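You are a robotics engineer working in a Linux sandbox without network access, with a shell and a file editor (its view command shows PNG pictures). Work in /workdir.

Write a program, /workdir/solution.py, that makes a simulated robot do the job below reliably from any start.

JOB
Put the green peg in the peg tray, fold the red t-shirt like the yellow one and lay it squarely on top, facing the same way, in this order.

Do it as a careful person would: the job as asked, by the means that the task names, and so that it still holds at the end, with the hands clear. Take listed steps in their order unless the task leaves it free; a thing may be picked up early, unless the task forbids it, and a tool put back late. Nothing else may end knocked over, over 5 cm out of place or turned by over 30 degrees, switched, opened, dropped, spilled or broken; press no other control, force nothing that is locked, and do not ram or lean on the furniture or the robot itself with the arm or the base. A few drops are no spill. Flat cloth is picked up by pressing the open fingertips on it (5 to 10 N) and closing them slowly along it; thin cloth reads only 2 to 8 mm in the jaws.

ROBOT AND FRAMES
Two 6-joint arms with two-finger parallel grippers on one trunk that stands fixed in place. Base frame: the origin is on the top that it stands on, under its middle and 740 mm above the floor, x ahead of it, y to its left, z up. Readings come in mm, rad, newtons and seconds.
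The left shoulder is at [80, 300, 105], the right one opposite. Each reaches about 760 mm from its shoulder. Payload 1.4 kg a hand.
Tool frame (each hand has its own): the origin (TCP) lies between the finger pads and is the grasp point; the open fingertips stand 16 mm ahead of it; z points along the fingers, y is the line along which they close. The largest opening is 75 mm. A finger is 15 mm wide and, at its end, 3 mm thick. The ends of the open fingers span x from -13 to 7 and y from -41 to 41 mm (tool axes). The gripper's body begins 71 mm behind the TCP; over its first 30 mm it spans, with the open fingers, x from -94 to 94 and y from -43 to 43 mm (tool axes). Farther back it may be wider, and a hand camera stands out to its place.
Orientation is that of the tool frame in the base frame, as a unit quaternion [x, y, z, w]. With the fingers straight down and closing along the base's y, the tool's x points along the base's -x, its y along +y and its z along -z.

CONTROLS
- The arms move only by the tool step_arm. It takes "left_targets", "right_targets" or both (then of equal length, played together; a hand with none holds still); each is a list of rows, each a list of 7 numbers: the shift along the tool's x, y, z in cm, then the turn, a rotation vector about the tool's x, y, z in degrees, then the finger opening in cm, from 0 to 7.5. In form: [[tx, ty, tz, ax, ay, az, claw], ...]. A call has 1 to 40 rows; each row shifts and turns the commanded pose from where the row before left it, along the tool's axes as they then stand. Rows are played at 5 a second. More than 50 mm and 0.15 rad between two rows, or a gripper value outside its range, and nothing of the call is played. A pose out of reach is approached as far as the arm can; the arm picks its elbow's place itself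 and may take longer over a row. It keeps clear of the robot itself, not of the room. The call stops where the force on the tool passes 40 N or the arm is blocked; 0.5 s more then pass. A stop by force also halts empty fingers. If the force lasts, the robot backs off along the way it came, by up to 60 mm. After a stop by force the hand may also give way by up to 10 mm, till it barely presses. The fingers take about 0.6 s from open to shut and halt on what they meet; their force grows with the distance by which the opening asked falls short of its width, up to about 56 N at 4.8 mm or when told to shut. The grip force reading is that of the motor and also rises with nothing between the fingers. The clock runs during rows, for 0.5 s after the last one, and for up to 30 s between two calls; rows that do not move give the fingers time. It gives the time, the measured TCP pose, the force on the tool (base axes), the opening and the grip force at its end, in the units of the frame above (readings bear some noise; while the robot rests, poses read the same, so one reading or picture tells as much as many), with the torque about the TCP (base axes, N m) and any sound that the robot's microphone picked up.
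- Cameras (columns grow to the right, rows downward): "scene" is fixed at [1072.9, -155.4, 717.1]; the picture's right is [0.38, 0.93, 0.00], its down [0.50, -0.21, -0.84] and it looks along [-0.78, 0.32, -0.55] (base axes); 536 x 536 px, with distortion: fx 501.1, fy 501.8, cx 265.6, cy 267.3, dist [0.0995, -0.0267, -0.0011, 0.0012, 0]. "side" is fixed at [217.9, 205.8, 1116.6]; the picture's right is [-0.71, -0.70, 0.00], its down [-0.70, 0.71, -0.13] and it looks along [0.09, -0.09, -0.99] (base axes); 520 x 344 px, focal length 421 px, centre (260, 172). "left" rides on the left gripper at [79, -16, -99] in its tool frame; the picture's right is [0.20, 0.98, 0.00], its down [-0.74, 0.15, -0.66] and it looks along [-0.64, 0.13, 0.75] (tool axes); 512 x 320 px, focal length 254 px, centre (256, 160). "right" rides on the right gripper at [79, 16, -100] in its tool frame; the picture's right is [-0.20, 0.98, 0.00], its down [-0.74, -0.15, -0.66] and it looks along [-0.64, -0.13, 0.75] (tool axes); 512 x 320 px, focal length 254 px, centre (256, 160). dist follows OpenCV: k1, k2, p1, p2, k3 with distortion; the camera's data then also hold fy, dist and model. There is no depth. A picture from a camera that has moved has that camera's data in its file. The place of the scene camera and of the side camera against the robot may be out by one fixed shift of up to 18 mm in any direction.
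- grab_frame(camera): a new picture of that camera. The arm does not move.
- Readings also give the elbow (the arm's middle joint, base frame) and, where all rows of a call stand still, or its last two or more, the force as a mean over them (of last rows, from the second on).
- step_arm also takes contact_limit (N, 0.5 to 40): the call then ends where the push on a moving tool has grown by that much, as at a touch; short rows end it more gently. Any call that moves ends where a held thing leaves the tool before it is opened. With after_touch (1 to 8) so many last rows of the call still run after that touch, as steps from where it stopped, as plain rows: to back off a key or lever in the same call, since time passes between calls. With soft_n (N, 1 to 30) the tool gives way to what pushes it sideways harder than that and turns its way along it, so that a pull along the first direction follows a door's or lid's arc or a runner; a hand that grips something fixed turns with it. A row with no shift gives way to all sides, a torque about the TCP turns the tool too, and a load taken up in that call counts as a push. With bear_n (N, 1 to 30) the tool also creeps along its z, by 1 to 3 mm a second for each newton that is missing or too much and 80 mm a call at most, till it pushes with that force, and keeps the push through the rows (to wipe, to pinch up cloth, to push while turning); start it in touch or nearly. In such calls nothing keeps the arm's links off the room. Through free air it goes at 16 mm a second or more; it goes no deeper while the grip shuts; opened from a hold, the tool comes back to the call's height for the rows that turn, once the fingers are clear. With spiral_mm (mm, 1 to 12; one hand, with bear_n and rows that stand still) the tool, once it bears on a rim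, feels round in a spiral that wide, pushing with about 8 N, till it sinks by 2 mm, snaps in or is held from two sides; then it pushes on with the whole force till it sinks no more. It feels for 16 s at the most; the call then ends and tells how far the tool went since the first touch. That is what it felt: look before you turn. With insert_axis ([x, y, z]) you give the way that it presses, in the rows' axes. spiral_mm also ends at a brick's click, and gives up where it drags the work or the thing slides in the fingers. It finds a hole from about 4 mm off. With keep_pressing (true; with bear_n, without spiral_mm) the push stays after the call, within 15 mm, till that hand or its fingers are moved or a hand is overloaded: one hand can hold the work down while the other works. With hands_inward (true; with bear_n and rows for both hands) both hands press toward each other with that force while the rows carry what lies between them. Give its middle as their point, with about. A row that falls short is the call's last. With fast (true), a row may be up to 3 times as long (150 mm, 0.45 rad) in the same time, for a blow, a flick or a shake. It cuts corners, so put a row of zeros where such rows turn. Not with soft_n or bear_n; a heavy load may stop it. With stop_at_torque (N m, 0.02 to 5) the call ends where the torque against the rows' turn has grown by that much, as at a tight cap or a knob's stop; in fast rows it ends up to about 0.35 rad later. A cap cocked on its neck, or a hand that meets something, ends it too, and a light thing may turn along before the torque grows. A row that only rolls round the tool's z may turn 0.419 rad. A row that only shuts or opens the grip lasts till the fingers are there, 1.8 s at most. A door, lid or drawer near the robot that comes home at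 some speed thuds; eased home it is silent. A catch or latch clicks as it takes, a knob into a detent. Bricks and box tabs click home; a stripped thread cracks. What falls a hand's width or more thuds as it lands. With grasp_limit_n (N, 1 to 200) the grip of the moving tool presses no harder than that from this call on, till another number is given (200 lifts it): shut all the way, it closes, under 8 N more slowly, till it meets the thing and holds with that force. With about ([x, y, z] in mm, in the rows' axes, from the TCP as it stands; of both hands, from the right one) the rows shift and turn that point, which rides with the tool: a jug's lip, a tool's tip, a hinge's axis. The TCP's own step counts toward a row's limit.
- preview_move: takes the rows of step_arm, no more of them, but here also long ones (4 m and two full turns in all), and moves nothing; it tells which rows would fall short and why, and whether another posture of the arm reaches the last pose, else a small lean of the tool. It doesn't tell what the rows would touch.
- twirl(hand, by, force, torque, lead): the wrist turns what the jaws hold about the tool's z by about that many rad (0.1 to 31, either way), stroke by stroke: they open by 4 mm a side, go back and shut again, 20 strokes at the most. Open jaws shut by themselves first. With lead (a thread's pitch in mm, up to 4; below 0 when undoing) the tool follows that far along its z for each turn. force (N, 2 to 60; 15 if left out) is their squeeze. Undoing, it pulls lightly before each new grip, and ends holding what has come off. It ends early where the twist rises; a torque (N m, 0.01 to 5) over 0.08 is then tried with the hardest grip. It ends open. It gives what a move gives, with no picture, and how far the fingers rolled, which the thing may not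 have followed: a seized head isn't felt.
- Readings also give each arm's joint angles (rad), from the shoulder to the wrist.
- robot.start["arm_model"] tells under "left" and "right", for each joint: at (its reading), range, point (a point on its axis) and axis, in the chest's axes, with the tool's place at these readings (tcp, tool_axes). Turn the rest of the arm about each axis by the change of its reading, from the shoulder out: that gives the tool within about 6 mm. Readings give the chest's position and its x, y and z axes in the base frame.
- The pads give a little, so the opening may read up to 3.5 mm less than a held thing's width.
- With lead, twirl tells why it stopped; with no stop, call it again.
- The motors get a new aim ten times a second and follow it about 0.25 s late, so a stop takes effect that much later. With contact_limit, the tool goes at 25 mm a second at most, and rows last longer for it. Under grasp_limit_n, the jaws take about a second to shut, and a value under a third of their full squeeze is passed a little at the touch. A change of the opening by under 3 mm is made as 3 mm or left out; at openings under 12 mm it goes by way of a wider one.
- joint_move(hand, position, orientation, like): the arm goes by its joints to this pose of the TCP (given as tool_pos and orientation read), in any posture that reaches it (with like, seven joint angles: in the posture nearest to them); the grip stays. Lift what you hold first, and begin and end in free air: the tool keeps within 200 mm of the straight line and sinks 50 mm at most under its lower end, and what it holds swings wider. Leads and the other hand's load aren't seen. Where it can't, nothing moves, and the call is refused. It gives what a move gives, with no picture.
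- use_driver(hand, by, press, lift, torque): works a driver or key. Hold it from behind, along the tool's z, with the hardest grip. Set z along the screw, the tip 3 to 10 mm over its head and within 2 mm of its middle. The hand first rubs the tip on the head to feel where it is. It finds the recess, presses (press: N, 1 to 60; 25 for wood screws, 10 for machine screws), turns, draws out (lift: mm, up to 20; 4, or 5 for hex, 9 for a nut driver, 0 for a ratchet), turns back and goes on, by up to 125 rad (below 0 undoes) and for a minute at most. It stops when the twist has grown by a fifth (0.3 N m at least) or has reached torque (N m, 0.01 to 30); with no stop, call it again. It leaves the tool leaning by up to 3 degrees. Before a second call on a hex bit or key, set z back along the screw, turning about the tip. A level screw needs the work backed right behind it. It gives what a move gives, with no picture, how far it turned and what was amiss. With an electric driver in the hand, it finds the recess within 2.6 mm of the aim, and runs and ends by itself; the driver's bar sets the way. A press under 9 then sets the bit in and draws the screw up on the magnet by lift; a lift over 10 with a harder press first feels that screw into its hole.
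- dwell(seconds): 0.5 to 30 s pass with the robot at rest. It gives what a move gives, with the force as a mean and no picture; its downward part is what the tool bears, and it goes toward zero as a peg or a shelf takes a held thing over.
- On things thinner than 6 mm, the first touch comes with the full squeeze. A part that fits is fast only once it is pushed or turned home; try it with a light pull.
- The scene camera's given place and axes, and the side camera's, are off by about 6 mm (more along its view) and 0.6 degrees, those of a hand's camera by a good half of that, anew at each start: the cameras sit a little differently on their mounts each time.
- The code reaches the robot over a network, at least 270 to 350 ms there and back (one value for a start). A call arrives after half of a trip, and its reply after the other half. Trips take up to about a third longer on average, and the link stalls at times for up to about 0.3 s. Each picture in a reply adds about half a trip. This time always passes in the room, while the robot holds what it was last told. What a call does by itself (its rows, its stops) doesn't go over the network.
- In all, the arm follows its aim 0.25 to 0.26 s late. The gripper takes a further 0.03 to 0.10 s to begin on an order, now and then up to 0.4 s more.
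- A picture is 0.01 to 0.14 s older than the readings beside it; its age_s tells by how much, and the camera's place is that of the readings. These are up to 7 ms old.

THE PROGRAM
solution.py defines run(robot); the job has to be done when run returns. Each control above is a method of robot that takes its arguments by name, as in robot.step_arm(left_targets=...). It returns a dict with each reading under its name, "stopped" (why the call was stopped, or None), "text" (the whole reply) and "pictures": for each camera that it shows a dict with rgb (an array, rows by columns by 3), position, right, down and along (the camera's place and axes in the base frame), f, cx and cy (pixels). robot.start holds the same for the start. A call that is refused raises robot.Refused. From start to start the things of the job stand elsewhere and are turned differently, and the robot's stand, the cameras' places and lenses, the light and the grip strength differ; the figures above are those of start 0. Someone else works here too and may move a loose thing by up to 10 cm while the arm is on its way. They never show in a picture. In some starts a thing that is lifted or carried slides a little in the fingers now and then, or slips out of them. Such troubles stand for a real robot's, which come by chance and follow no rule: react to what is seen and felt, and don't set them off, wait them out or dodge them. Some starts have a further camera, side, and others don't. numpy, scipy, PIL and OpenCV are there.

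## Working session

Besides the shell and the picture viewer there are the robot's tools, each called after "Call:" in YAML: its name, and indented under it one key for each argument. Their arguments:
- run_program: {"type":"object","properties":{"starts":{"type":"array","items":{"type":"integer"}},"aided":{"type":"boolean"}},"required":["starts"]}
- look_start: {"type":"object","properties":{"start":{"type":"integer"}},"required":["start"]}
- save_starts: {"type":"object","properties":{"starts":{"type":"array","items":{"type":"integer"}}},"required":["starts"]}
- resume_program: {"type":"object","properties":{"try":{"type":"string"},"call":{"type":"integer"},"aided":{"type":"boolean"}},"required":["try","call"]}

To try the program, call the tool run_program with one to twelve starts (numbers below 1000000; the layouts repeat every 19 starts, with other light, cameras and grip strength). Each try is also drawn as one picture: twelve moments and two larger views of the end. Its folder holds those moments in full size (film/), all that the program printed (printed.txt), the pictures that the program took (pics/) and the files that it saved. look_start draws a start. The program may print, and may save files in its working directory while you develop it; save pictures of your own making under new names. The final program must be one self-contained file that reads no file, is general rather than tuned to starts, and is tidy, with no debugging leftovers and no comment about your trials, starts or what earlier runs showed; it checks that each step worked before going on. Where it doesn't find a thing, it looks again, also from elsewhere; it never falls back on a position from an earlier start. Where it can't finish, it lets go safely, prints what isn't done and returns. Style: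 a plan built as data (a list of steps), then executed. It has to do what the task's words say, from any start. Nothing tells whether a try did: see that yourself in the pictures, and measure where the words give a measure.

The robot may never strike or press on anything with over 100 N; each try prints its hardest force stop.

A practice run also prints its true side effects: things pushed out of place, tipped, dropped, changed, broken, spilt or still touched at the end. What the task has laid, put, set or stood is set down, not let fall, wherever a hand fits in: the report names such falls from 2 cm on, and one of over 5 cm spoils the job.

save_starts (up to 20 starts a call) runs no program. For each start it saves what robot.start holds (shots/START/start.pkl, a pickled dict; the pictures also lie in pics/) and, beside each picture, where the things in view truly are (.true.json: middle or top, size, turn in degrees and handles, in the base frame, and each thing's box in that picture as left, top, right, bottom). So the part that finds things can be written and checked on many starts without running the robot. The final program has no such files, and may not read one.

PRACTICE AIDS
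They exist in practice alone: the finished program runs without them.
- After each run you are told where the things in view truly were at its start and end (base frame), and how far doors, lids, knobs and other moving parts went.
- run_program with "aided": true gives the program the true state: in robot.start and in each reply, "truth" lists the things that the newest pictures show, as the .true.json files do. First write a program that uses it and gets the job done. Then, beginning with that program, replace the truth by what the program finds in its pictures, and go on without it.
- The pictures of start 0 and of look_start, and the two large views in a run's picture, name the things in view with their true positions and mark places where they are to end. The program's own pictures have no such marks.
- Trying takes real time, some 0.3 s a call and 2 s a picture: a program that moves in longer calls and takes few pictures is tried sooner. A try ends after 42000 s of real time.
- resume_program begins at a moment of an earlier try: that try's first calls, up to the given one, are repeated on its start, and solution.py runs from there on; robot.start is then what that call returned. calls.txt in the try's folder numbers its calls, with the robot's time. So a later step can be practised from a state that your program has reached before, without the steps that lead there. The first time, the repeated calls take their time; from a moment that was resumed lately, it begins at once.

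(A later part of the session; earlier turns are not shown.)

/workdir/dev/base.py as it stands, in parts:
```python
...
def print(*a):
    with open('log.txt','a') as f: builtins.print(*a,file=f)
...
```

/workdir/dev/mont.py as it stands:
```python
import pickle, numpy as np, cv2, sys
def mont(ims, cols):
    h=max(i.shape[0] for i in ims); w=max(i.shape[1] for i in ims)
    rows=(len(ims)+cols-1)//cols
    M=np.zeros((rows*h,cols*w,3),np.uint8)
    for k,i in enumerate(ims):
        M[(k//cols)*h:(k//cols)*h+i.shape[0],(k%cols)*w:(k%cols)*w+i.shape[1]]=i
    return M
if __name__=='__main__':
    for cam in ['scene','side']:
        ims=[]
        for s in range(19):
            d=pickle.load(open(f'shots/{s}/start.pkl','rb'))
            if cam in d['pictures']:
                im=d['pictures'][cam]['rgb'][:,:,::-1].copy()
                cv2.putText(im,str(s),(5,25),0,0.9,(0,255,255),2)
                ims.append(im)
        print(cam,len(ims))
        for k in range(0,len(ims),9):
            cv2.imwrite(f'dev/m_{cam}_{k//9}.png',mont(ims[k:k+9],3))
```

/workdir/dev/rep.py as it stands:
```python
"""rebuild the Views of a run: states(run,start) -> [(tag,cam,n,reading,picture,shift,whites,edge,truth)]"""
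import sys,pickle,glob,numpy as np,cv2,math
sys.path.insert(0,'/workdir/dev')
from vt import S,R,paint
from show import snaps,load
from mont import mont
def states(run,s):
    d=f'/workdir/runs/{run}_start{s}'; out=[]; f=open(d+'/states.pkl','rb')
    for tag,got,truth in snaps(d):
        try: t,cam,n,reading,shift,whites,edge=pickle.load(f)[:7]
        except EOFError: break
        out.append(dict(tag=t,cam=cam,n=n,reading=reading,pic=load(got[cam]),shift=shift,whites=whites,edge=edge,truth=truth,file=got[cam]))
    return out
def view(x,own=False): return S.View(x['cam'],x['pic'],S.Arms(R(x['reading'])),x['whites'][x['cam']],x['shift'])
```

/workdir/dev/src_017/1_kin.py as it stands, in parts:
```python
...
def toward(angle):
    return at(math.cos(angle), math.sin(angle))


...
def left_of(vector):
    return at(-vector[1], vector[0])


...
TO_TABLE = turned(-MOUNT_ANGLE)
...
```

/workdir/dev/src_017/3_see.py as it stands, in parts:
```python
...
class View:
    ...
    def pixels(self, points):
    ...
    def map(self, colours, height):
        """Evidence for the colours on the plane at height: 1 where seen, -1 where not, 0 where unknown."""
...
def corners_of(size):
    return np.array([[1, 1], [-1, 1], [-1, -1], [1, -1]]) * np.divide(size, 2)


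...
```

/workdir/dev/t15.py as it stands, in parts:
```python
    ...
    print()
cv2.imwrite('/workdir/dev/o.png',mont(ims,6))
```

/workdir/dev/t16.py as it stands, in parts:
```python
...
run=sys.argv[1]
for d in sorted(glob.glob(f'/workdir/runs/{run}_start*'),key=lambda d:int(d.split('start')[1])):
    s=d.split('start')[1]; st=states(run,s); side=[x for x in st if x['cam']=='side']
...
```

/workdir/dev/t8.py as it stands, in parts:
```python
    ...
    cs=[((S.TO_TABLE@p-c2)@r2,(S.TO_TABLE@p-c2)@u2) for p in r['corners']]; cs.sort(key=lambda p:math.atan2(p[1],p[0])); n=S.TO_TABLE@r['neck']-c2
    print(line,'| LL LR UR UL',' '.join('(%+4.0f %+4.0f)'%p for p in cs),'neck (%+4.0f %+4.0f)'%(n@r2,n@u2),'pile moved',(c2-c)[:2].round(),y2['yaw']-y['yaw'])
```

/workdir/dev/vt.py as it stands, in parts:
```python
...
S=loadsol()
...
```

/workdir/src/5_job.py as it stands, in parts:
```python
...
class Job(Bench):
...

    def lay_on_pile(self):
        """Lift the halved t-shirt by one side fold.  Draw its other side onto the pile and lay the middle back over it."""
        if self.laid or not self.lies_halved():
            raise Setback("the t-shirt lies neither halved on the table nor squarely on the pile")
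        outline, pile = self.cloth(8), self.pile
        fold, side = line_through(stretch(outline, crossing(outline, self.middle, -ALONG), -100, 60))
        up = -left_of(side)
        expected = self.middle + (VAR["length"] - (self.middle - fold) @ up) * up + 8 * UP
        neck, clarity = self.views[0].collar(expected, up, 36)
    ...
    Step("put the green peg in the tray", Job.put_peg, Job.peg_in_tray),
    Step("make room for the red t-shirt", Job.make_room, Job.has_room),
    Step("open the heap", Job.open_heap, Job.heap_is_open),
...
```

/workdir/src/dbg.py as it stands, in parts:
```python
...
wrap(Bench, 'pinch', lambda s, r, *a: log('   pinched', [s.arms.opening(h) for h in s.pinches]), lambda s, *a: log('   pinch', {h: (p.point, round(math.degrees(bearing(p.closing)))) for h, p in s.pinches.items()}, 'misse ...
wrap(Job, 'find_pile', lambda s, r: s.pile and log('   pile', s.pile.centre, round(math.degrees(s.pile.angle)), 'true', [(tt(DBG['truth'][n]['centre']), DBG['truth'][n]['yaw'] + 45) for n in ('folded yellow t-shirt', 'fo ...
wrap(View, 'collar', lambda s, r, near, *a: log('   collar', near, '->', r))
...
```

```bash
cd /workdir; cat > dev/fin.py <<'EOF'
"""python3 dev/fin.py RUN: packet against the pile, after laying and at the end"""
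import sys; sys.path.insert(0,'/workdir/dev')
from rep import *
run=sys.argv[1]; only=sys.argv[2:]; ims=[]
for d in sorted(glob.glob(f'/workdir/runs/{run}_start*'),key=lambda d:int(d.split('start')[1])):
    s=d.split('start')[1]
    if only and s not in only: continue
    st=states(run,s); side=[x for x in st if x['cam']=='side']
    names=[x['tag'] for x in side]
    if 'lay_on_pile' not in names: continue
    lay=[x for x in side if x['tag']=='lay_on_pile'][-1]; end=side[-1]; sc=[x for x in st if x['cam']=='scene' and x['tag']=='lay_on_pile']
    line=f'{s:>4}'
    for x in (lay,end):
        T=x['truth']; r=T['red t-shirt']; c=S.TO_TABLE@r['centre']; cs=np.array([S.TO_TABLE@p for p in r['corners']])
        Vv,Uu=np.meshgrid(np.arange(c[1]+160,c[1]-160,-1.),np.arange(c[0]-150,c[0]+150,1.),indexing='ij'); v=view(x)
        im=cv2.remap(v.picture['rgb'][:,:,::-1].copy(),v.pixels(np.dstack([Uu,Vv,0*Uu+55])),None,cv2.INTER_CUBIC); im=np.uint8(np.clip(im*(170/max(1,np.percentile(im,80))),0,255))
        px=lambda p:(int(p[0]-c[0]+150),int(c[1]+160-p[1]))
        if x is lay:
            cl=c
            y=T['folded yellow t-shirt']; yc=S.TO_TABLE@y['centre']; a=math.radians(y['yaw']+45); up=S.toward(a); rt=-S.left_of(up)
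            cv2.polylines(im,[np.array([px(p) for p in cs])],True,(0,255,0),1)
            cv2.polylines(im,[np.array([px(yc+p[0]*up+p[1]*rt) for p in S.corners_of((216,176))])],True,(0,255,255),1)
            q=[((p-yc)@rt,(p-yc)@up) for p in cs]; q.sort(key=lambda p:math.atan2(p[1],p[0])); n=S.TO_TABLE@r['neck']-yc
            line+=' LL LR UR UL '+' '.join('(%+4.0f %+4.0f)'%p for p in q)+' neck (%+4.0f %+4.0f z%2.0f) mid (%+3.0f %+3.0f) top %d yaw %d'%(n@rt,n@up,r['neck'][2],(c-yc)@rt,(c-yc)@up,r['top_z'],y['yaw']+45)
        cv2.putText(im,s,(5,15),0,0.5,(0,255,255),1); ims.append(im)
    if sc:
        x=sc[-1]; v=view(x); p=v.pixels(cl[None])[0]; im=cv2.getRectSubPix(v.picture['rgb'][:,:,::-1].copy(),(225,240),tuple(map(float,p))); im=cv2.resize(im,(300,320),interpolation=cv2.INTER_CUBIC)
        ims.append(np.uint8(np.clip(im*(170/np.percentile(im,80)),0,255)))
    else: ims.append(ims[-1]*0)
    print(line)
cv2.imwrite('/workdir/dev/o.png',mont(ims,6))
EOF
python3 dev/fin.py 018; for d in runs/018_start*; do echo $d; grep -E "SETBACK|RELEASE|there|collar|pinched|VARIANT|lie " $d/log.txt | cut -c1-170 | uniq | head -30; done
```

```text
  76 LL LR UR UL ( -91  -95) ( +92  -78) ( +78 +125) ( -99 +113) neck (  -2 +116 z47) mid ( -7  +9) top 81 yaw 93
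  77 LL LR UR UL (-102  -91) ( +76  -91) ( +79 +123) ( -89 +113) neck ( +11 +132 z39) mid ( -7  +8) top 82 yaw 90
  78 LL LR UR UL (-122 -100) ( +91  -81) ( +76 +137) (-104  +97) neck (  +1 +126 z39) mid (-13  +6) top 74 yaw 100
  79 LL LR UR UL (-103  -96) ( +79  -81) ( +80 +125) (-104 +111) neck (  +4 +122 z58) mid (-14 +11) top 75 yaw 93
  80 LL LR UR UL ( -93  -86) ( +84  -74) ( +86 +122) ( -81 +125) neck (  -7 +125 z53) mid ( -4 +17) top 77 yaw 94
  84 LL LR UR UL ( -84  -95) ( +92  -79) ( +77 +132) ( -94 +103) neck ( +14 +132 z29) mid ( -6 +11) top 79 yaw 98
  88 LL LR UR UL ( -90  -85) ( +93  -84) ( +56 +150) (-103 +123) neck ( +11 +136 z30) mid ( -3 +15) top 78 yaw 91
  89 LL LR UR UL ( -66  -95) (+112  -84) ( +95 +119) ( -89 +115) neck ( +11 +111 z50) mid ( +8  +8) top 73 yaw 90
  90 LL LR UR UL (-112  -85) ( +83  -88) ( +73 +146) (-100 +104) neck ( +22 +138 z24) mid ( -8 +11) top 73 yaw 107
  91 LL LR UR UL ( -73  -92) (+112  -88) ( +92 +118) ( -85 +112) neck ( +24 +128 z40) mid (+12  +9) top 73 yaw 97
  92 LL LR UR UL (-321 -161) (-191 -166) (-149 +179) (-337 +179) neck (-137   -7 z 3) mid (-241 +19) top 30 yaw 92
  93 LL LR UR UL (-106  -78) ( +64  -82) ( +84 +137) ( -77 +128) neck ( +18 +132 z34) mid (-13 +23) top 79 yaw 88
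runs/018_start76
VARIANT 0 {'bspan': 285, 'twice': 0, 'length': 219, 'line': 74, 'apex': 157, 'high': 168, 'skew': 8, 'end': 68, 'taut': 8, 'inset': 34, 'gap': 6, 'drift': 6}
   pinched [4.6, 6.7]
   pinched [3.5, 6.1]
   lie 434 -12 [ 494.9 -295.5    0. ]
   pinched [4.1, 4.1]
   collar [ 299.4 -204.5    8. ] -> (array([ 286.7, -197.7,    8. ]), 0.3941880166530609)
   there {'right': array([ 4.1, -0.7, -0. ]), 'left': array([-4. , -0.3,  0. ])}
   collar [ 277.6 -194.4    8. ] -> (array([ 276.8, -206.5,    8. ]), 0.42612335085868835)
   pinched [3.8, 6.1]
   RELEASE {'left': [69.0, 69.0, 66.0], 'right': [63.0, -53.0, 70.0]} [4.9, 2.6]
runs/018_start77
VARIANT 1 {'bspan': 305, 'twice': 0, 'length': 219, 'line': 74, 'apex': 157, 'high': 168, 'skew': 8, 'end': 68, 'taut': 8, 'inset': 34, 'gap': 6, 'drift': 6}
   pinched [4.8, 6.1]
   pinched [3.2, 6.7]
   lie 393 -17 [ 418.6 -284.6    0. ]
   pinched [2.6, 3.8]
   collar [ 300.3 -244.3    8. ] -> (array([ 302.3, -244.4,    8. ]), 0.32625797390937805)
   there {'right': array([-11., -19.,   0.]), 'left': array([ 1., -0., -0.])}
   collar [ 300.  -237.3    8. ] -> (array([ 297.5, -245.2,    8. ]), 0.6716253161430359)
   pinched [4.2, 6.4]
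   RELEASE {'left': [67.0, 70.0, 64.0], 'right': [64.0, -68.0, 65.0]} [5.1, 3.5]
   SETBACK act the t-shirt lies neither halved on the table nor squarely on the pile
runs/018_start78
VARIANT 2 {'bspan': 295, 'twice': 1, 'length': 219, 'line': 74, 'apex': 157, 'high': 168, 'skew': 8, 'end': 68, 'taut': 8, 'inset': 34, 'gap': 6, 'drift': 6}
   pinched [5.5, 5.5]
   pinched [3.0, 6.5]
   pinched [8.2, 8.2]
   lie 332 -7 [ 466.4 -279.4    0. ]
   pinched [8.0, 4.0]
   lie 380 -13 [ 453.  -307.3    0. ]
   pinched [4.0, 3.0]
   collar [ 296.  -240.7    8. ] -> (array([ 297.8, -242.8,    8. ]), 0.5005906820297241)
   there {'right': array([ -1.8, -11.6,   0. ]), 'left': array([-1. , -0.2,  0. ])}
   collar [ 297.3 -235.     8. ] -> (array([ 291. , -238.5,    8. ]), 0.5537675619125366)
   pinched [5.8, 6.0]
   RELEASE {'left': [63.0, 69.0, 63.0], 'right': [62.0, -61.0, 64.0]} [4.8, 4.5]
   SETBACK act the t-shirt lies neither halved on the table nor squarely on the pile
runs/018_start79
VARIANT 3 {'bspan': 285, 'twice': 0, 'length': 219, 'line': 74, 'apex': 157, 'high': 168, 'skew': 8, 'end': 68, 'taut': 8, 'inset': 34, 'gap': 6, 'drift': 6}
   pinched [4.2, 4.2]
   pinched [3.9, 6.9]
   lie 433 -16 [ 470.6 -256.4    0. ]
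   pinched [3.6, 4.2]
   collar [ 296.4 -214.     8. ] -> (array([ 284.4, -215.7,    8. ]), 0.4990309178829193)
   there {'right': array([ 1.7, -9.9, -0. ]), 'left': array([ 2. ,  0.1, -0. ])}
   collar [ 291.7 -201.7    8. ] -> (array([ 291.5, -211.7,    8. ]), 0.546556830406189)
   pinched [5.4, 7.2]
   RELEASE {'left': [65.0, 77.0, 64.0], 'right': [61.0, -58.0, 62.0]} [6.0, 4.2]
   SETBACK act the t-shirt lies neither halved on the table nor squarely on the pile
runs/018_start80
VARIANT 4 {'bspan': 305, 'twice': 0, 'length': 219, 'line': 74, 'apex': 157, 'high': 168, 'skew': 8, 'end': 68, 'taut': 8, 'inset': 34, 'gap': 6, 'drift': 6}
   pinched [7.5, 5.8]
   pinched [3.4, 4.8]
   lie 436 -14 [ 485.3 -263.9    0. ]
   pinched [5.0, 4.4]
   collar [ 309.2 -229.2    8. ] -> (array([ 291.5, -225. ,    8. ]), 0.38636478781700134)
   there {'right': array([  7.8, -11.5,  -0. ]), 'left': array([ 7. ,  0.5, -0. ])}
   collar [ 280.7 -225.9    8. ] -> (array([ 283. , -240.3,    8. ]), 0.46409210562705994)
   pinched [4.3, 4.5]
   RELEASE {'left': [64.0, 79.0, 64.0], 'right': [61.0, -56.0, 64.0]} [3.7, 2.9]
   SETBACK act the t-shirt lies neither halved on the table nor squarely on the pile
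runs/018_start84
VARIANT 8 {'bspan': 295, 'twice': 1, 'length': 219, 'line': 74, 'apex': 157, 'high': 168, 'skew': 8, 'end': 68, 'taut': 8, 'inset': 34, 'gap': 6, 'drift': 6}
   pinched [6.2, 5.9]
   pinched [3.5, 6.2]
   pinched [45.4, 45.6]
   SETBACK act a pose was out of reach
   pinched [45.6, 45.6]
   SETBACK act a pose was out of reach
   pinched [45.4, 45.6]
   SETBACK act a pose was out of reach
   pinched [4.1, 4.1]
   lie 413 -12 [ 485.3 -251.1    0. ]
   pinched [4.6, 5.1]
   collar [ 303. -214.    8.] -> (array([ 291., -222.,    8.]), 0.26973554491996765)
   there {'right': array([ 0.7, -5. , -0. ]), 'left': array([ 2. ,  0.3, -0. ])}
   collar [ 286.7 -220.2    8. ] -> (array([ 274.7, -218.2,    8. ]), 0.3845766484737396)
   pinched [6.5, 6.2]
   RELEASE {'left': [55.0, 84.0, 58.0], 'right': [56.0, -48.0, 66.0]} [4.6, 4.6]
   SETBACK act the t-shirt lies neither halved on the table nor squarely on the pile
runs/018_start88
VARIANT 12 {'bspan': 285, 'twice': 0, 'length': 219, 'line': 74, 'apex': 157, 'high': 168, 'skew': 8, 'end': 68, 'taut': 8, 'inset': 34, 'gap': 6, 'drift': 6}
   pinched [5.9, 4.3]
   pinched [4.6, 4.6]
   lie 418 -10 [ 477.2 -265.8    0. ]
   pinched [5.0, 3.6]
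   collar [ 294.2 -220.3    8. ] -> (array([ 300.7, -229.9,    8. ]), 0.5029800534248352)
   there {'right': array([  5.4, -10.8,  -0. ]), 'left': array([-4. , -0.1,  0. ])}
   collar [ 295.4 -222.7    8. ] -> (array([ 299.5, -224.5,    8. ]), 0.647412896156311)
   pinched [5.0, 6.3]
   RELEASE {'left': [69.0, 65.0, 65.0], 'right': [64.0, -69.0, 67.0]} [5.0, 3.6]
   SETBACK act the t-shirt lies neither halved on the table nor squarely on the pile
runs/018_start89
VARIANT 13 {'bspan': 305, 'twice': 0, 'length': 219, 'line': 74, 'apex': 157, 'high': 168, 'skew': 8, 'end': 68, 'taut': 8, 'inset': 34, 'gap': 6, 'drift': 6}
   pinched [7.4, 6.3]
   pinched [5.9, 6.5]
   lie 431 -7 [ 476.7 -248.1    0. ]
   pinched [4.2, 3.6]
   collar [ 312.  -207.2    8. ] -> (array([ 294.1, -211.6,    8. ]), 0.6522977352142334)
   there {'right': array([7., 7., 0.]), 'left': array([ 1., -0., -0.])}
   collar [ 294.4 -210.6    8. ] -> (array([ 292.5, -216.7,    8. ]), 0.6094415187835693)
   pinched [6.7, 6.3]
   RELEASE {'left': [66.0, 78.0, 65.0], 'right': [67.0, -56.0, 78.0]} [4.8, 4.2]
runs/018_start90
VARIANT 14 {'bspan': 295, 'twice': 1, 'length': 219, 'line': 74, 'apex': 157, 'high': 168, 'skew': 8, 'end': 68, 'taut': 8, 'inset': 34, 'gap': 6, 'drift': 6}
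   pinched [6.1, 7.8]
   pinched [3.1, 5.8]
   pinched [5.4, 7.1]
   lie 408 -17 [ 462.7 -296.1    0. ]
   pinched [4.8, 1.7]
   SETBACK act the fingers caught too little cloth
   lie 390 -15 [ 451. -295.    0.]
   pinched [5.1, 4.1]
   collar [ 295.3 -229.8    8. ] -> (array([ 301.2, -221.7,    8. ]), 0.5683977007865906)
   there {'right': array([  3., -20.,   0.]), 'left': array([ 1. ,  0.3, -0. ])}
   collar [ 306.  -217.2    8. ] -> (array([ 301.9, -209.2,    8. ]), 0.44464200735092163)
   pinched [4.8, 5.8]
   RELEASE {'left': [63.0, 71.0, 65.0], 'right': [64.0, -68.0, 63.0]} [4.8, 4.1]
   SETBACK act the t-shirt lies neither halved on the table nor squarely on the pile
runs/018_start91
VARIANT 15 {'bspan': 285, 'twice': 0, 'length': 219, 'line': 74, 'apex': 157, 'high': 168, 'skew': 8, 'end': 68, 'taut': 8, 'inset': 34, 'gap': 6, 'drift': 6}
   pinched [4.0, 4.6]
   pinched [3.2, 7.0]
   lie 429 -14 [ 426.9 -282.     0. ]
   pinched [3.6, 3.6]
   collar [ 303.  -228.1    8. ] -> (array([ 301. , -230.1,    8. ]), 0.5826589465141296)
   there {'right': array([13.7,  3.7,  0. ]), 'left': array([ 3. ,  0.4, -0. ])}
   collar [ 296.8 -231.3    8. ] -> (array([ 296.8, -231.3,    8. ]), 0.7169689536094666)
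   pinched [5.5, 5.9]
   RELEASE {'left': [68.0, 70.0, 67.0], 'right': [68.0, -65.0, 74.0]} [4.6, 3.8]
   SETBACK act the t-shirt lies neither halved on the table nor squarely on the pile
runs/018_start92
VARIANT 16 {'bspan': 305, 'twice': 0, 'length': 219, 'line': 74, 'apex': 157, 'high': 168, 'skew': 8, 'end': 68, 'taut': 8, 'inset': 34, 'gap': 6, 'drift': 6}
   pinched [3.8, 4.5]
   pinched [3.2, 6.4]
   lie 429 -7 [ 495.1 -280.     0. ]
   pinched [3.5, 3.2]
   collar [ 320.1 -213.8    8. ] -> (array([ 308.5, -220.6,    8. ]), 0.704766035079956)
   there None
   SETBACK act the edge of the yellow thing is not where it was
   collar [ 320.1 -213.8    8. ] -> (array([ 308.5, -220.6,    8. ]), 0.7245761752128601)
   there None
   SETBACK act the edge of the yellow thing is not where it was
   collar [ 320.2 -213.9    8. ] -> (array([ 308.7, -220.8,    8. ]), 0.6579410433769226)
   there None
   SETBACK act the edge of the yellow thing is not where it was
   collar [ 320.2 -213.9    8. ] -> (array([ 308.6, -220.8,    8. ]), 0.7016071677207947)
   there None
   SETBACK act the edge of the yellow thing is not where it was
   collar [ 320.1 -213.9    8. ] -> (array([ 308.6, -220.7,    8. ]), 0.6372103691101074)
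   there None
   SETBACK act the edge of the yellow thing is not where it was
runs/018_start93
VARIANT 17 {'bspan': 295, 'twice': 1, 'length': 219, 'line': 74, 'apex': 157, 'high': 168, 'skew': 8, 'end': 68, 'taut': 8, 'inset': 34, 'gap': 6, 'drift': 6}
   pinched [4.0, 4.2]
   pinched [3.0, 4.2]
   pinched [45.8, 45.6]
   SETBACK act a pose was out of reach
   pinched [45.6, 46.2]
   SETBACK act a pose was out of reach
   pinched [45.6, 46.0]
   SETBACK act a pose was out of reach
   pinched [7.0, 6.6]
   lie 378 -15 [ 408.9 -313.9    0. ]
   pinched [4.8, 4.2]
   collar [ 289.  -230.8    8. ] -> (array([ 287. , -216.8,    8. ]), 0.5340823531150818)
   there {'right': array([ -5. , -19.8,   0. ]), 'left': array([ 9. , -0.5, -0. ])}
   collar [ 286.6 -219.     8. ] -> (array([ 284.6, -219. ,    8. ]), 0.6257360577583313)
   pinched [2.8, 6.0]
   RELEASE {'left': [45.0, 78.0, 53.0], 'right': [54.0, -60.0, 56.0]} [4.8, 2.6]
   SETBACK act the t-shirt lies neither halved on the table nor squarely on the pile
```

View /workdir/dev/o.png

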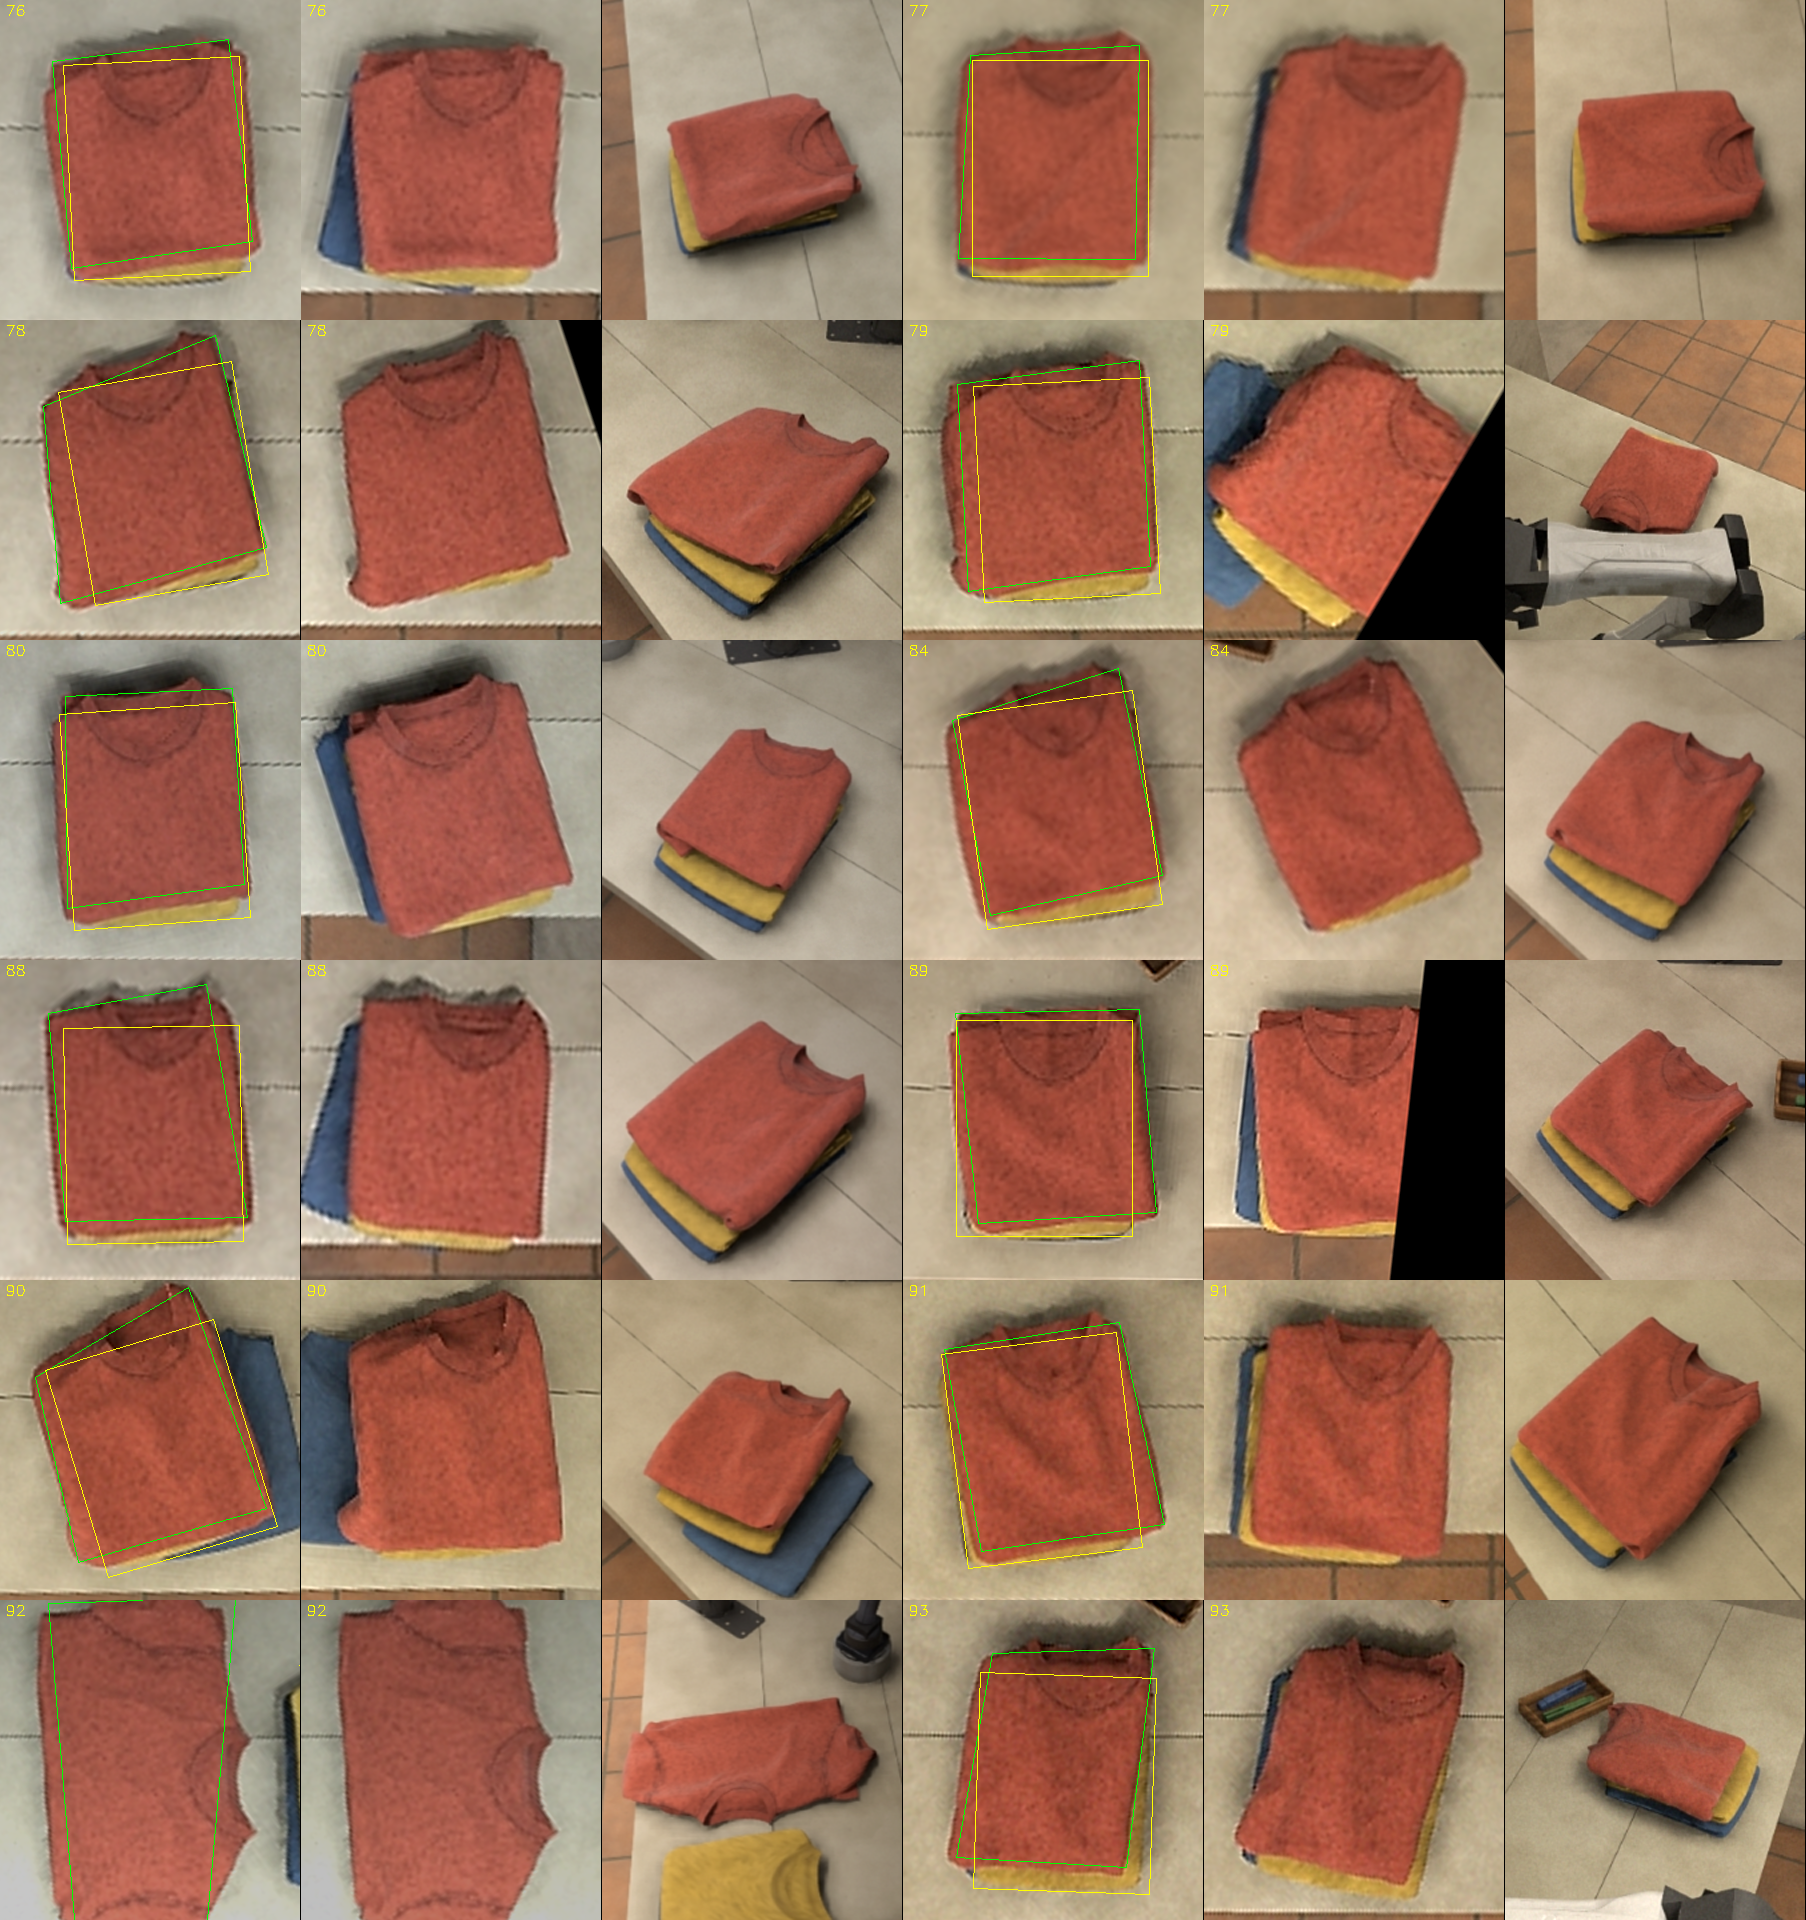

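```bash
cd /workdir; for s in 76 79 78 91; do echo "#### $s"; sed -n '/== return_pile/,$p' runs/018_start$s/log.txt | grep -vE "truth|^\[" | cut -c1-190 | head -34; done
```

```text
#### 76
== return_pile call 69
     left at [ 255.7 -194.8   42.9] err [-1.8  0.3 -2.1] jerr [-0.3  0.6 -0.3  0.3  0.1  0. ] tilt 29 open 69.6 F [0.1 0.1 1.4]
     left at [ 256.5 -197.    -0.2] err [ 5.  -6.1 12.9] jerr [ 0.  -1.1 -0.5  0.4  2.5  0.2] tilt 28 open 69.6 F [-2.3 -1.6  7.6]
     left at [ 259.6 -192.1    4.7] err [ 2.2  3.1 -1.1] jerr [0.1 0.3 0.1 0.6 0.2 0.1] tilt 29 open 69.6 F [-0.2 -0.4 -2.9]
     left at [ 299.1 -200.9    4.3] err [-0.1 -2.3 -1.5] jerr [-0.   0.4 -0.2 -0.6  0.2 -0.4] tilt 29 open 69.6 F [ 2.9 -5.7 -0.5]
     left at [ 339.9 -205.1    7.5] err [-0.9 -3.2  0.4] jerr [-0.1 -0.2  0.2 -1.  -0.  -0.2] tilt 29 open 69.6 F [ 2.2 -7.1  0.1]
     left at [ 382.2 -210.3   11.1] err [-0.3 -5.1  5.5] jerr [-0.3 -0.3 -0.4 -0.5  0.7 -0.3] tilt 30 open 69.6 F [ 0.9 -6.7  1.8]
     left at [ 420.2 -214.7   11.5] err [-4.  -6.1 10.6] jerr [-1.  -1.1 -0.2 -0.2  1.  -0.6] tilt 30 open 69.6 F [-3.6 -3.1  6.4]
     left at [ 463.1 -222.9   13.6] err [ -2.8 -11.   17.9] jerr [-1.  -1.7 -0.8 -0.3  0.8 -0.3] tilt 31 open 69.6 F [-8.3  0.5  5.3]
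     left at [ 503.1 -232.3   14.9] err [ -4.5 -17.   26.2] jerr [-1.4 -2.6 -1.1 -0.3  0.5  0.3] tilt 31 open 69.6 F [-8.1 -1.6  7.9]
     left at [ 549.7 -237.    16.4] err [  0.4 -18.3  35.7] jerr [-1.4 -3.  -1.8  0.1  1.6  0.1] tilt 23 open 72.2 F [-8.  -2.4  9.2]
     left at [ 525.9 -233.6  136.6] err [4.1 1.1 6.6] jerr [ 0.1 -0.2 -0.6  0.1  1.2 -0.2] tilt 24 open 72.5 F [-1.7  1.3 -3.2]
     left at [478.2 307.2 239.4] err [0.8 0.9 6.4] jerr [ 0.2 -0.3 -0.7 -0.2 -0.4  0.8] tilt 47 open 72.5 F [1.3 1.2 3.9]
     right at [-134.6 -539.5  242.1] err [ 0.8 -2.5 -3.5] jerr [-0.1  0.6  0.3 -0.5  0.3 -0.1] tilt 45 open 31.6 F [-1.7  0.6 -2.1]
   pile [ 658. -236.   64.] 87 true [([409, -218, 31], 93.0), ([405, -218, 10], 90.0)]
   done? return_pile True
#### 79
== return_pile call 82
     left at [ 234.8 -157.6   43.7] err [-0.2  2.3 -1.3] jerr [-0.2  0.6 -0.2  0.7  0.1 -0.2] tilt 29 open 69.9 F [0.5 0.6 1.9]
     left at [ 233.8 -160.     4.7] err [ 4.9 -2.6 16.6] jerr [-0.1 -1.2 -1.2  2.7  2.3  0.5] tilt 29 open 69.9 F [-1.7 -2.9 11.9]
     left at [ 236.  -160.1    9. ] err [ 0.9 -0.2 -1.8] jerr [ 0.1  0.4  0.1 -0.2  0.2  0.2] tilt 29 open 69.9 F [-0.9 -0.5 -3.6]
     left at [ 276.3 -160.4    8.3] err [ 1.6  0.1 -2.5] jerr [ 0.2  0.4  0.2 -0.4  0.2 -0.1] tilt 29 open 69.9 F [ 2.  -5.9 -0.5]
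     left at [ 313.1 -162.4   11.1] err [-1.2 -1.2 -1.8] jerr [-0.2  0.2  0.1 -0.6 -0.  -0.1] tilt 29 open 69.9 F [ 1.7 -6.2 -0.7]
     left at [ 351.9 -165.9   14.7] err [-2.  -4.2  2.1] jerr [-0.4 -0.1 -0.3 -0.4  0.2 -0.1] tilt 29 open 69.9 F [ 1.7 -5.4 -0.1]
     left at [ 389.8 -167.6   16.5] err [-3.8 -5.2  7.5] jerr [-0.7 -1.  -0.4  0.1  0.2 -0. ] tilt 29 open 69.9 F [ 0.4 -6.8  4.2]
     left at [ 429.3 -172.8   16.6] err [-3.9 -9.8 12.8] jerr [-1.  -1.4 -0.8  0.   0.5  0.2] tilt 30 open 69.9 F [-4.2 -3.3  8.3]
     left at [ 471.  -174.1   16.3] err [ -1.8 -10.6  17.8] jerr [-1.4 -1.9 -0.2 -1.   2.  -0.3] tilt 32 open 69.9 F [-4.3 -3.5 11.3]
     left at [ 515.6 -177.5   16.3] err [  3.2 -13.4  22.8] jerr [-0.9 -1.8 -1.3 -0.4  1.9  0.6] tilt 33 open 69.9 F [-8.  -1.2  7.1]
     left at [ 556.1 -179.7   16.1] err [  4.  -14.9  27.6] jerr [-1.1 -2.  -1.7 -0.1  2.3  0.3] tilt 33 open 69.9 F [-6.7 -1.2  7.5]
     left at [ 597.5 -177.9   15.6] err [  5.8 -12.5  32. ] jerr [-1.2 -2.8 -0.7 -0.9  3.  -0.1] tilt 28 open 69.9 F [-6.7 -2.7  8.2]
     left at [ 635.5 -178.1   16.5] err [  4.1 -12.1  37.3] jerr [-1.3 -2.9 -1.9  1.1  2.6 -0.5] tilt 21 open 69.9 F [-9.3 -2.7  8. ]
     left at [ 671.3 -179.3   17.1] err [  0.3 -12.7  43.1] jerr [-1.5 -3.5 -2.1  1.8  1.7 -0.1] tilt 12 open 69.9 F [-9.9 -3.8  9.2]
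     left at [ 646.3 -182.8  132.4] err [ 2.9 -4.   2.4] jerr [ 0.2  0.2 -0.9 -0.6 -0.7  0.3] tilt 24 open 69.9 F [ 0.  -0.3 -1.3]
     left at [477.2 305.  238.8] err [-0.2 -1.4  5.8] jerr [-0.4 -0.4 -0.8  0.3 -0.   0.8] tilt 46 open 69.9 F [1.6 1.  3.7]
     right at [-131.8 -538.1  239.4] err [ 3.6 -1.  -6.2] jerr [ 0.   0.7  0.5 -0.1  1.1 -0.1] tilt 44 open 40.2 F [-2.9  0.2 -4.6]
   pile [ 750. -240.   64.] 55 true [([404, -180, 31], 93.0), ([400, -180, 10], 91.0)]
   done? return_pile False
== return_pile call 100
   STANCE return_pile left [ 619.2 -273.4    0. ] tilt 35 off 3 slant 0.1
     left at [ 620.3 -276.5   49.6] err [ 1.1 -3.1  4.6] jerr [-0.  -0.6  0.5 -1.3 -0.1 -0.1] tilt 38 open 69.9 F [-10.4   4.7  -1.4]
     left at [ 619.2 -275.1   20.8] err [10.5 -7.3 47.1] jerr [-0.4 -3.4 -1.1 -0.3  4.2  0.3] tilt 36 open 69.9 F [-3.4 -0.7 11.7]
     left at [ 621.4 -271.5   24.5] err [ 2.2  1.9 -2.3] jerr [ 0.3  0.3 -0.   0.1  0.   0.8] tilt 37 open 69.9 F [ 7.5 -4.1 -0.4]
     left at [ 652.7 -266.5   28.1] err [-2.1 -2.2  1.3] jerr [-0.2 -0.6  0.7 -0.6 -0.3  0.2] tilt 43 open 69.9 F [-0.9 -2.6  3.6]
     left at [ 689.4 -259.1   28.3] err [-1.  -3.8  2.6] jerr [-0.2  0.1 -0.9  0.4 -0.4  0.5] tilt 49 open 69.9 F [-12.5   2.5   0.6]
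     left at [ 664.3 -269.2  124.3] err [ 2.1 -3.2 -5.7] jerr [ 0.1  1.3 -1.6  0.3 -0.8  0. ] tilt 61 open 69.9 F [ 0.4  0.5 -2.5]
     left at [475.4 307.  238.2] err [-2.   0.7  5.2] jerr [-0.1 -0.7 -0.4  0.1  0.3  1.3] tilt 46 open 69.9 F [1.4 1.7 3.1]
     right at [-138.7 -533.6  248.3] err [-3.3  3.4  2.7] jerr [-0.2 -0.9  0.1  0.4 -0.5 -0.2] tilt 46 open 40.2 F [ 1.5  0.8 -2.5]
   pile [ 808. -214.   64.] 55 true [([404, -180, 31], 93.0), ([400, -180, 10], 91.0)]
   done? return_pile False
== return_pile call 109
   pile [ 808. -214.   64.] 55 true [([404, -180, 31], 93.0), ([400, -180, 10], 91.0)]
#### 78
== return_pile call 102
     left at [ 283.3 -181.7   46.3] err [1.9 3.4 1.3] jerr [-0.1 -0.1  0.2  0.9  0.5  0.5] tilt 30 open 71.0 F [ 0.  -0.6  1.7]
     left at [ 278.8 -185.1    0.6] err [ 3.3 -4.6 13.4] jerr [-0.4 -1.1 -0.4  0.5  2.7 -1. ] tilt 29 open 70.8 F [-2.2 -1.3  9.5]
     left at [ 278.4 -182.8    3.2] err [-3.1  2.4 -3.4] jerr [-0.1  0.1  0.2 -0.  -1.2 -0.6] tilt 28 open 71.0 F [ 0.3 -1.1 -1.2]
     left at [ 316.4 -190.3    4. ] err [-3.1 -2.  -2.6] jerr [-0.4  0.4 -0.1 -0.7 -0.2 -0.7] tilt 29 open 71.0 F [ 2.2 -5.2 -1.2]
     left at [ 355.1 -192.8    6.5] err [-2.3 -1.5 -2.5] jerr [-0.4  0.4  0.2 -0.8  0.2 -0.4] tilt 29 open 71.0 F [ 2.5 -4.4 -0.5]
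     left at [ 390.9 -195.4    4.7] err [-4.5 -1.1 -4.4] jerr [-0.5  0.3  0.4 -0.8 -0.6 -0.5] tilt 28 open 71.0 F [ 2.6 -5.2 -0.5]
     left at [ 429.7 -195.7    5.6] err [-3.7  1.7 -5.3] jerr [-0.3  0.1  0.8 -0.5 -0.7 -0.4] tilt 28 open 71.0 F [-4.4  2.8 -0.3]
     left at [ 466.7 -199.5    7.3] err [-4.6  1.  -4.5] jerr [-0.3 -0.2  1.  -0.7 -0.9 -0.1] tilt 28 open 71.0 F [-6.4  2.1  1.2]
     left at [ 503.5 -197.5    6.6] err [-5.8  6.  -4.6] jerr [-0.4 -0.3  1.1  0.8 -0.2  0.3] tilt 30 open 71.0 F [-6.5  2.1  0.1]
     left at [ 542.7 -201.7    6.6] err [-4.6  4.9 -4.7] jerr [-0.3  0.   0.8  0.7 -0.   0. ] tilt 31 open 71.0 F [-6.4  1.5  0. ]
     left at [ 581.1 -207.5    7.7] err [-4.2  2.2 -3.6] jerr [-0.4  0.2  0.3  0.7  0.1 -0.2] tilt 32 open 71.0 F [-6.7  2.1  0.9]
     left at [ 615.6 -212.2    8.1] err [-7.7  0.5 -2.3] jerr [-0.6 -0.5  0.9  0.7 -0.4  0.3] tilt 31 open 71.0 F [-8.8  2.6  0. ]
     left at [ 591.5 -212.2  132.7] err [ 3.9 -2.2  2.7] jerr [ 0.   0.   0.  -1.2  1.  -0.5] tilt 33 open 71.0 F [ 0.   0.8 -0.8]
     left at [478.8 306.8 237.3] err [1.4 0.4 4.3] jerr [-0.4 -0.6  0.1 -0.8  0.2  0.9] tilt 47 open 71.0 F [1.8 0.4 4. ]
     right at [-133.2 -535.   239.3] err [ 2.2  2.1 -6.3] jerr [-0.1  0.5  0.3  0.7  1.  -0.2] tilt 44 open 39.8 F [-1.7  1.3 -3.2]
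   pile [ 706. -206.   64.] 104 true [([427, -214, 31], 100.0), ([418, -214, 10], 97.0)]
   done? return_pile True
#### 91
== return_pile call 85
     left at [ 305.6 -178.9   40.3] err [-0.9  0.6 -4.7] jerr [-0.3  1.1 -0.4  0.4  0.2 -0.3] tilt 29 open 72.4 F [ 0.3 -0.9  1.8]
     left at [ 303.  -177.     5.1] err [ 0.2 -5.1 14.4] jerr [-0.1 -1.5 -1.4  1.4  0.3  0.5] tilt 28 open 72.4 F [-0.4 -3.3 12.7]
     left at [ 307.3 -180.    13.3] err [ 0.7 -0.6  2.3] jerr [ 0.1  0.2 -0.9  0.9 -0.   0.2] tilt 29 open 72.4 F [-0.6 -0.3 -2.8]
     left at [ 336.2 -180.4   11.9] err [-5.1  4.4  0.9] jerr [-0.2 -0.4  0.   1.3 -1.   0.1] tilt 28 open 72.6 F [-6.6  3.1  0.8]
     left at [ 373.9 -192.1   13.6] err [-2.  -1.9  3.3] jerr [ 0.  -0.1 -0.8  0.7 -0.8  0.6] tilt 28 open 71.6 F [-5.4  2.1  0.6]
     left at [ 404.6 -200.8   15. ] err [-6.1 -5.3  7. ] jerr [-0.3 -0.5 -1.2  1.1 -1.8  0.3] tilt 28 open 71.6 F [-6.8  1.3  2.7]
     left at [ 440.  -209.6   16.5] err [-5.3 -8.8 12. ] jerr [-0.6 -1.5 -0.5 -0.2 -1.1  0.7] tilt 29 open 71.6 F [-8.1  1.2  3.2]
     left at [ 477.5 -217.9   16.6] err [ -2.5 -11.7  17.1] jerr [-0.8 -1.3 -1.6  0.5 -0.3  0.5] tilt 30 open 71.6 F [-8.4  0.7  3.7]
     left at [ 456.4 -221.1  130.4] err [ 6.6 -7.5  0.4] jerr [ 0.3  0.6 -0.4 -1.8  0.3 -0.1] tilt 31 open 71.6 F [-0.5  0.7 -1.4]
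     left at [477.2 305.8 234.6] err [-0.2 -0.6  1.6] jerr [-0.1 -0.6  0.3 -0.4  0.1 -0.7] tilt 46 open 71.6 F [0.2 1.4 3. ]
     right at [-135.7 -539.2  241.4] err [-0.3 -2.1 -4.3] jerr [-0.2  1.  -0.1  0.1  0.3 -0.4] tilt 44 open 39.7 F [-1.8  1.4 -3.9]
   pile [ 578. -268.   64.] 85 true [([433, -218, 31], 97.0), ([433, -218, 10], 94.0)]
   done? return_pile False
== return_pile call 97
   pile [ 578. -268.   64.] 85 true [([433, -218, 31], 97.0), ([433, -218, 10], 94.0)]
   done? return_pile False
== return_pile call 99
   pile [ 578. -268.   64.] 85 true [([433, -218, 31], 97.0), ([433, -218, 10], 94.0)]
   done? return_pile False
== return_pile call 101
   pile [ 578. -268.   64.] 85 true [([433, -218, 31], 97.0), ([433, -218, 10], 94.0)]
   done? return_pile False
== return_pile call 103
   pile [ 578. -268.   64.] 85 true [([433, -218, 31], 97.0), ([433, -218, 10], 94.0)]
   done? return_pile False
```

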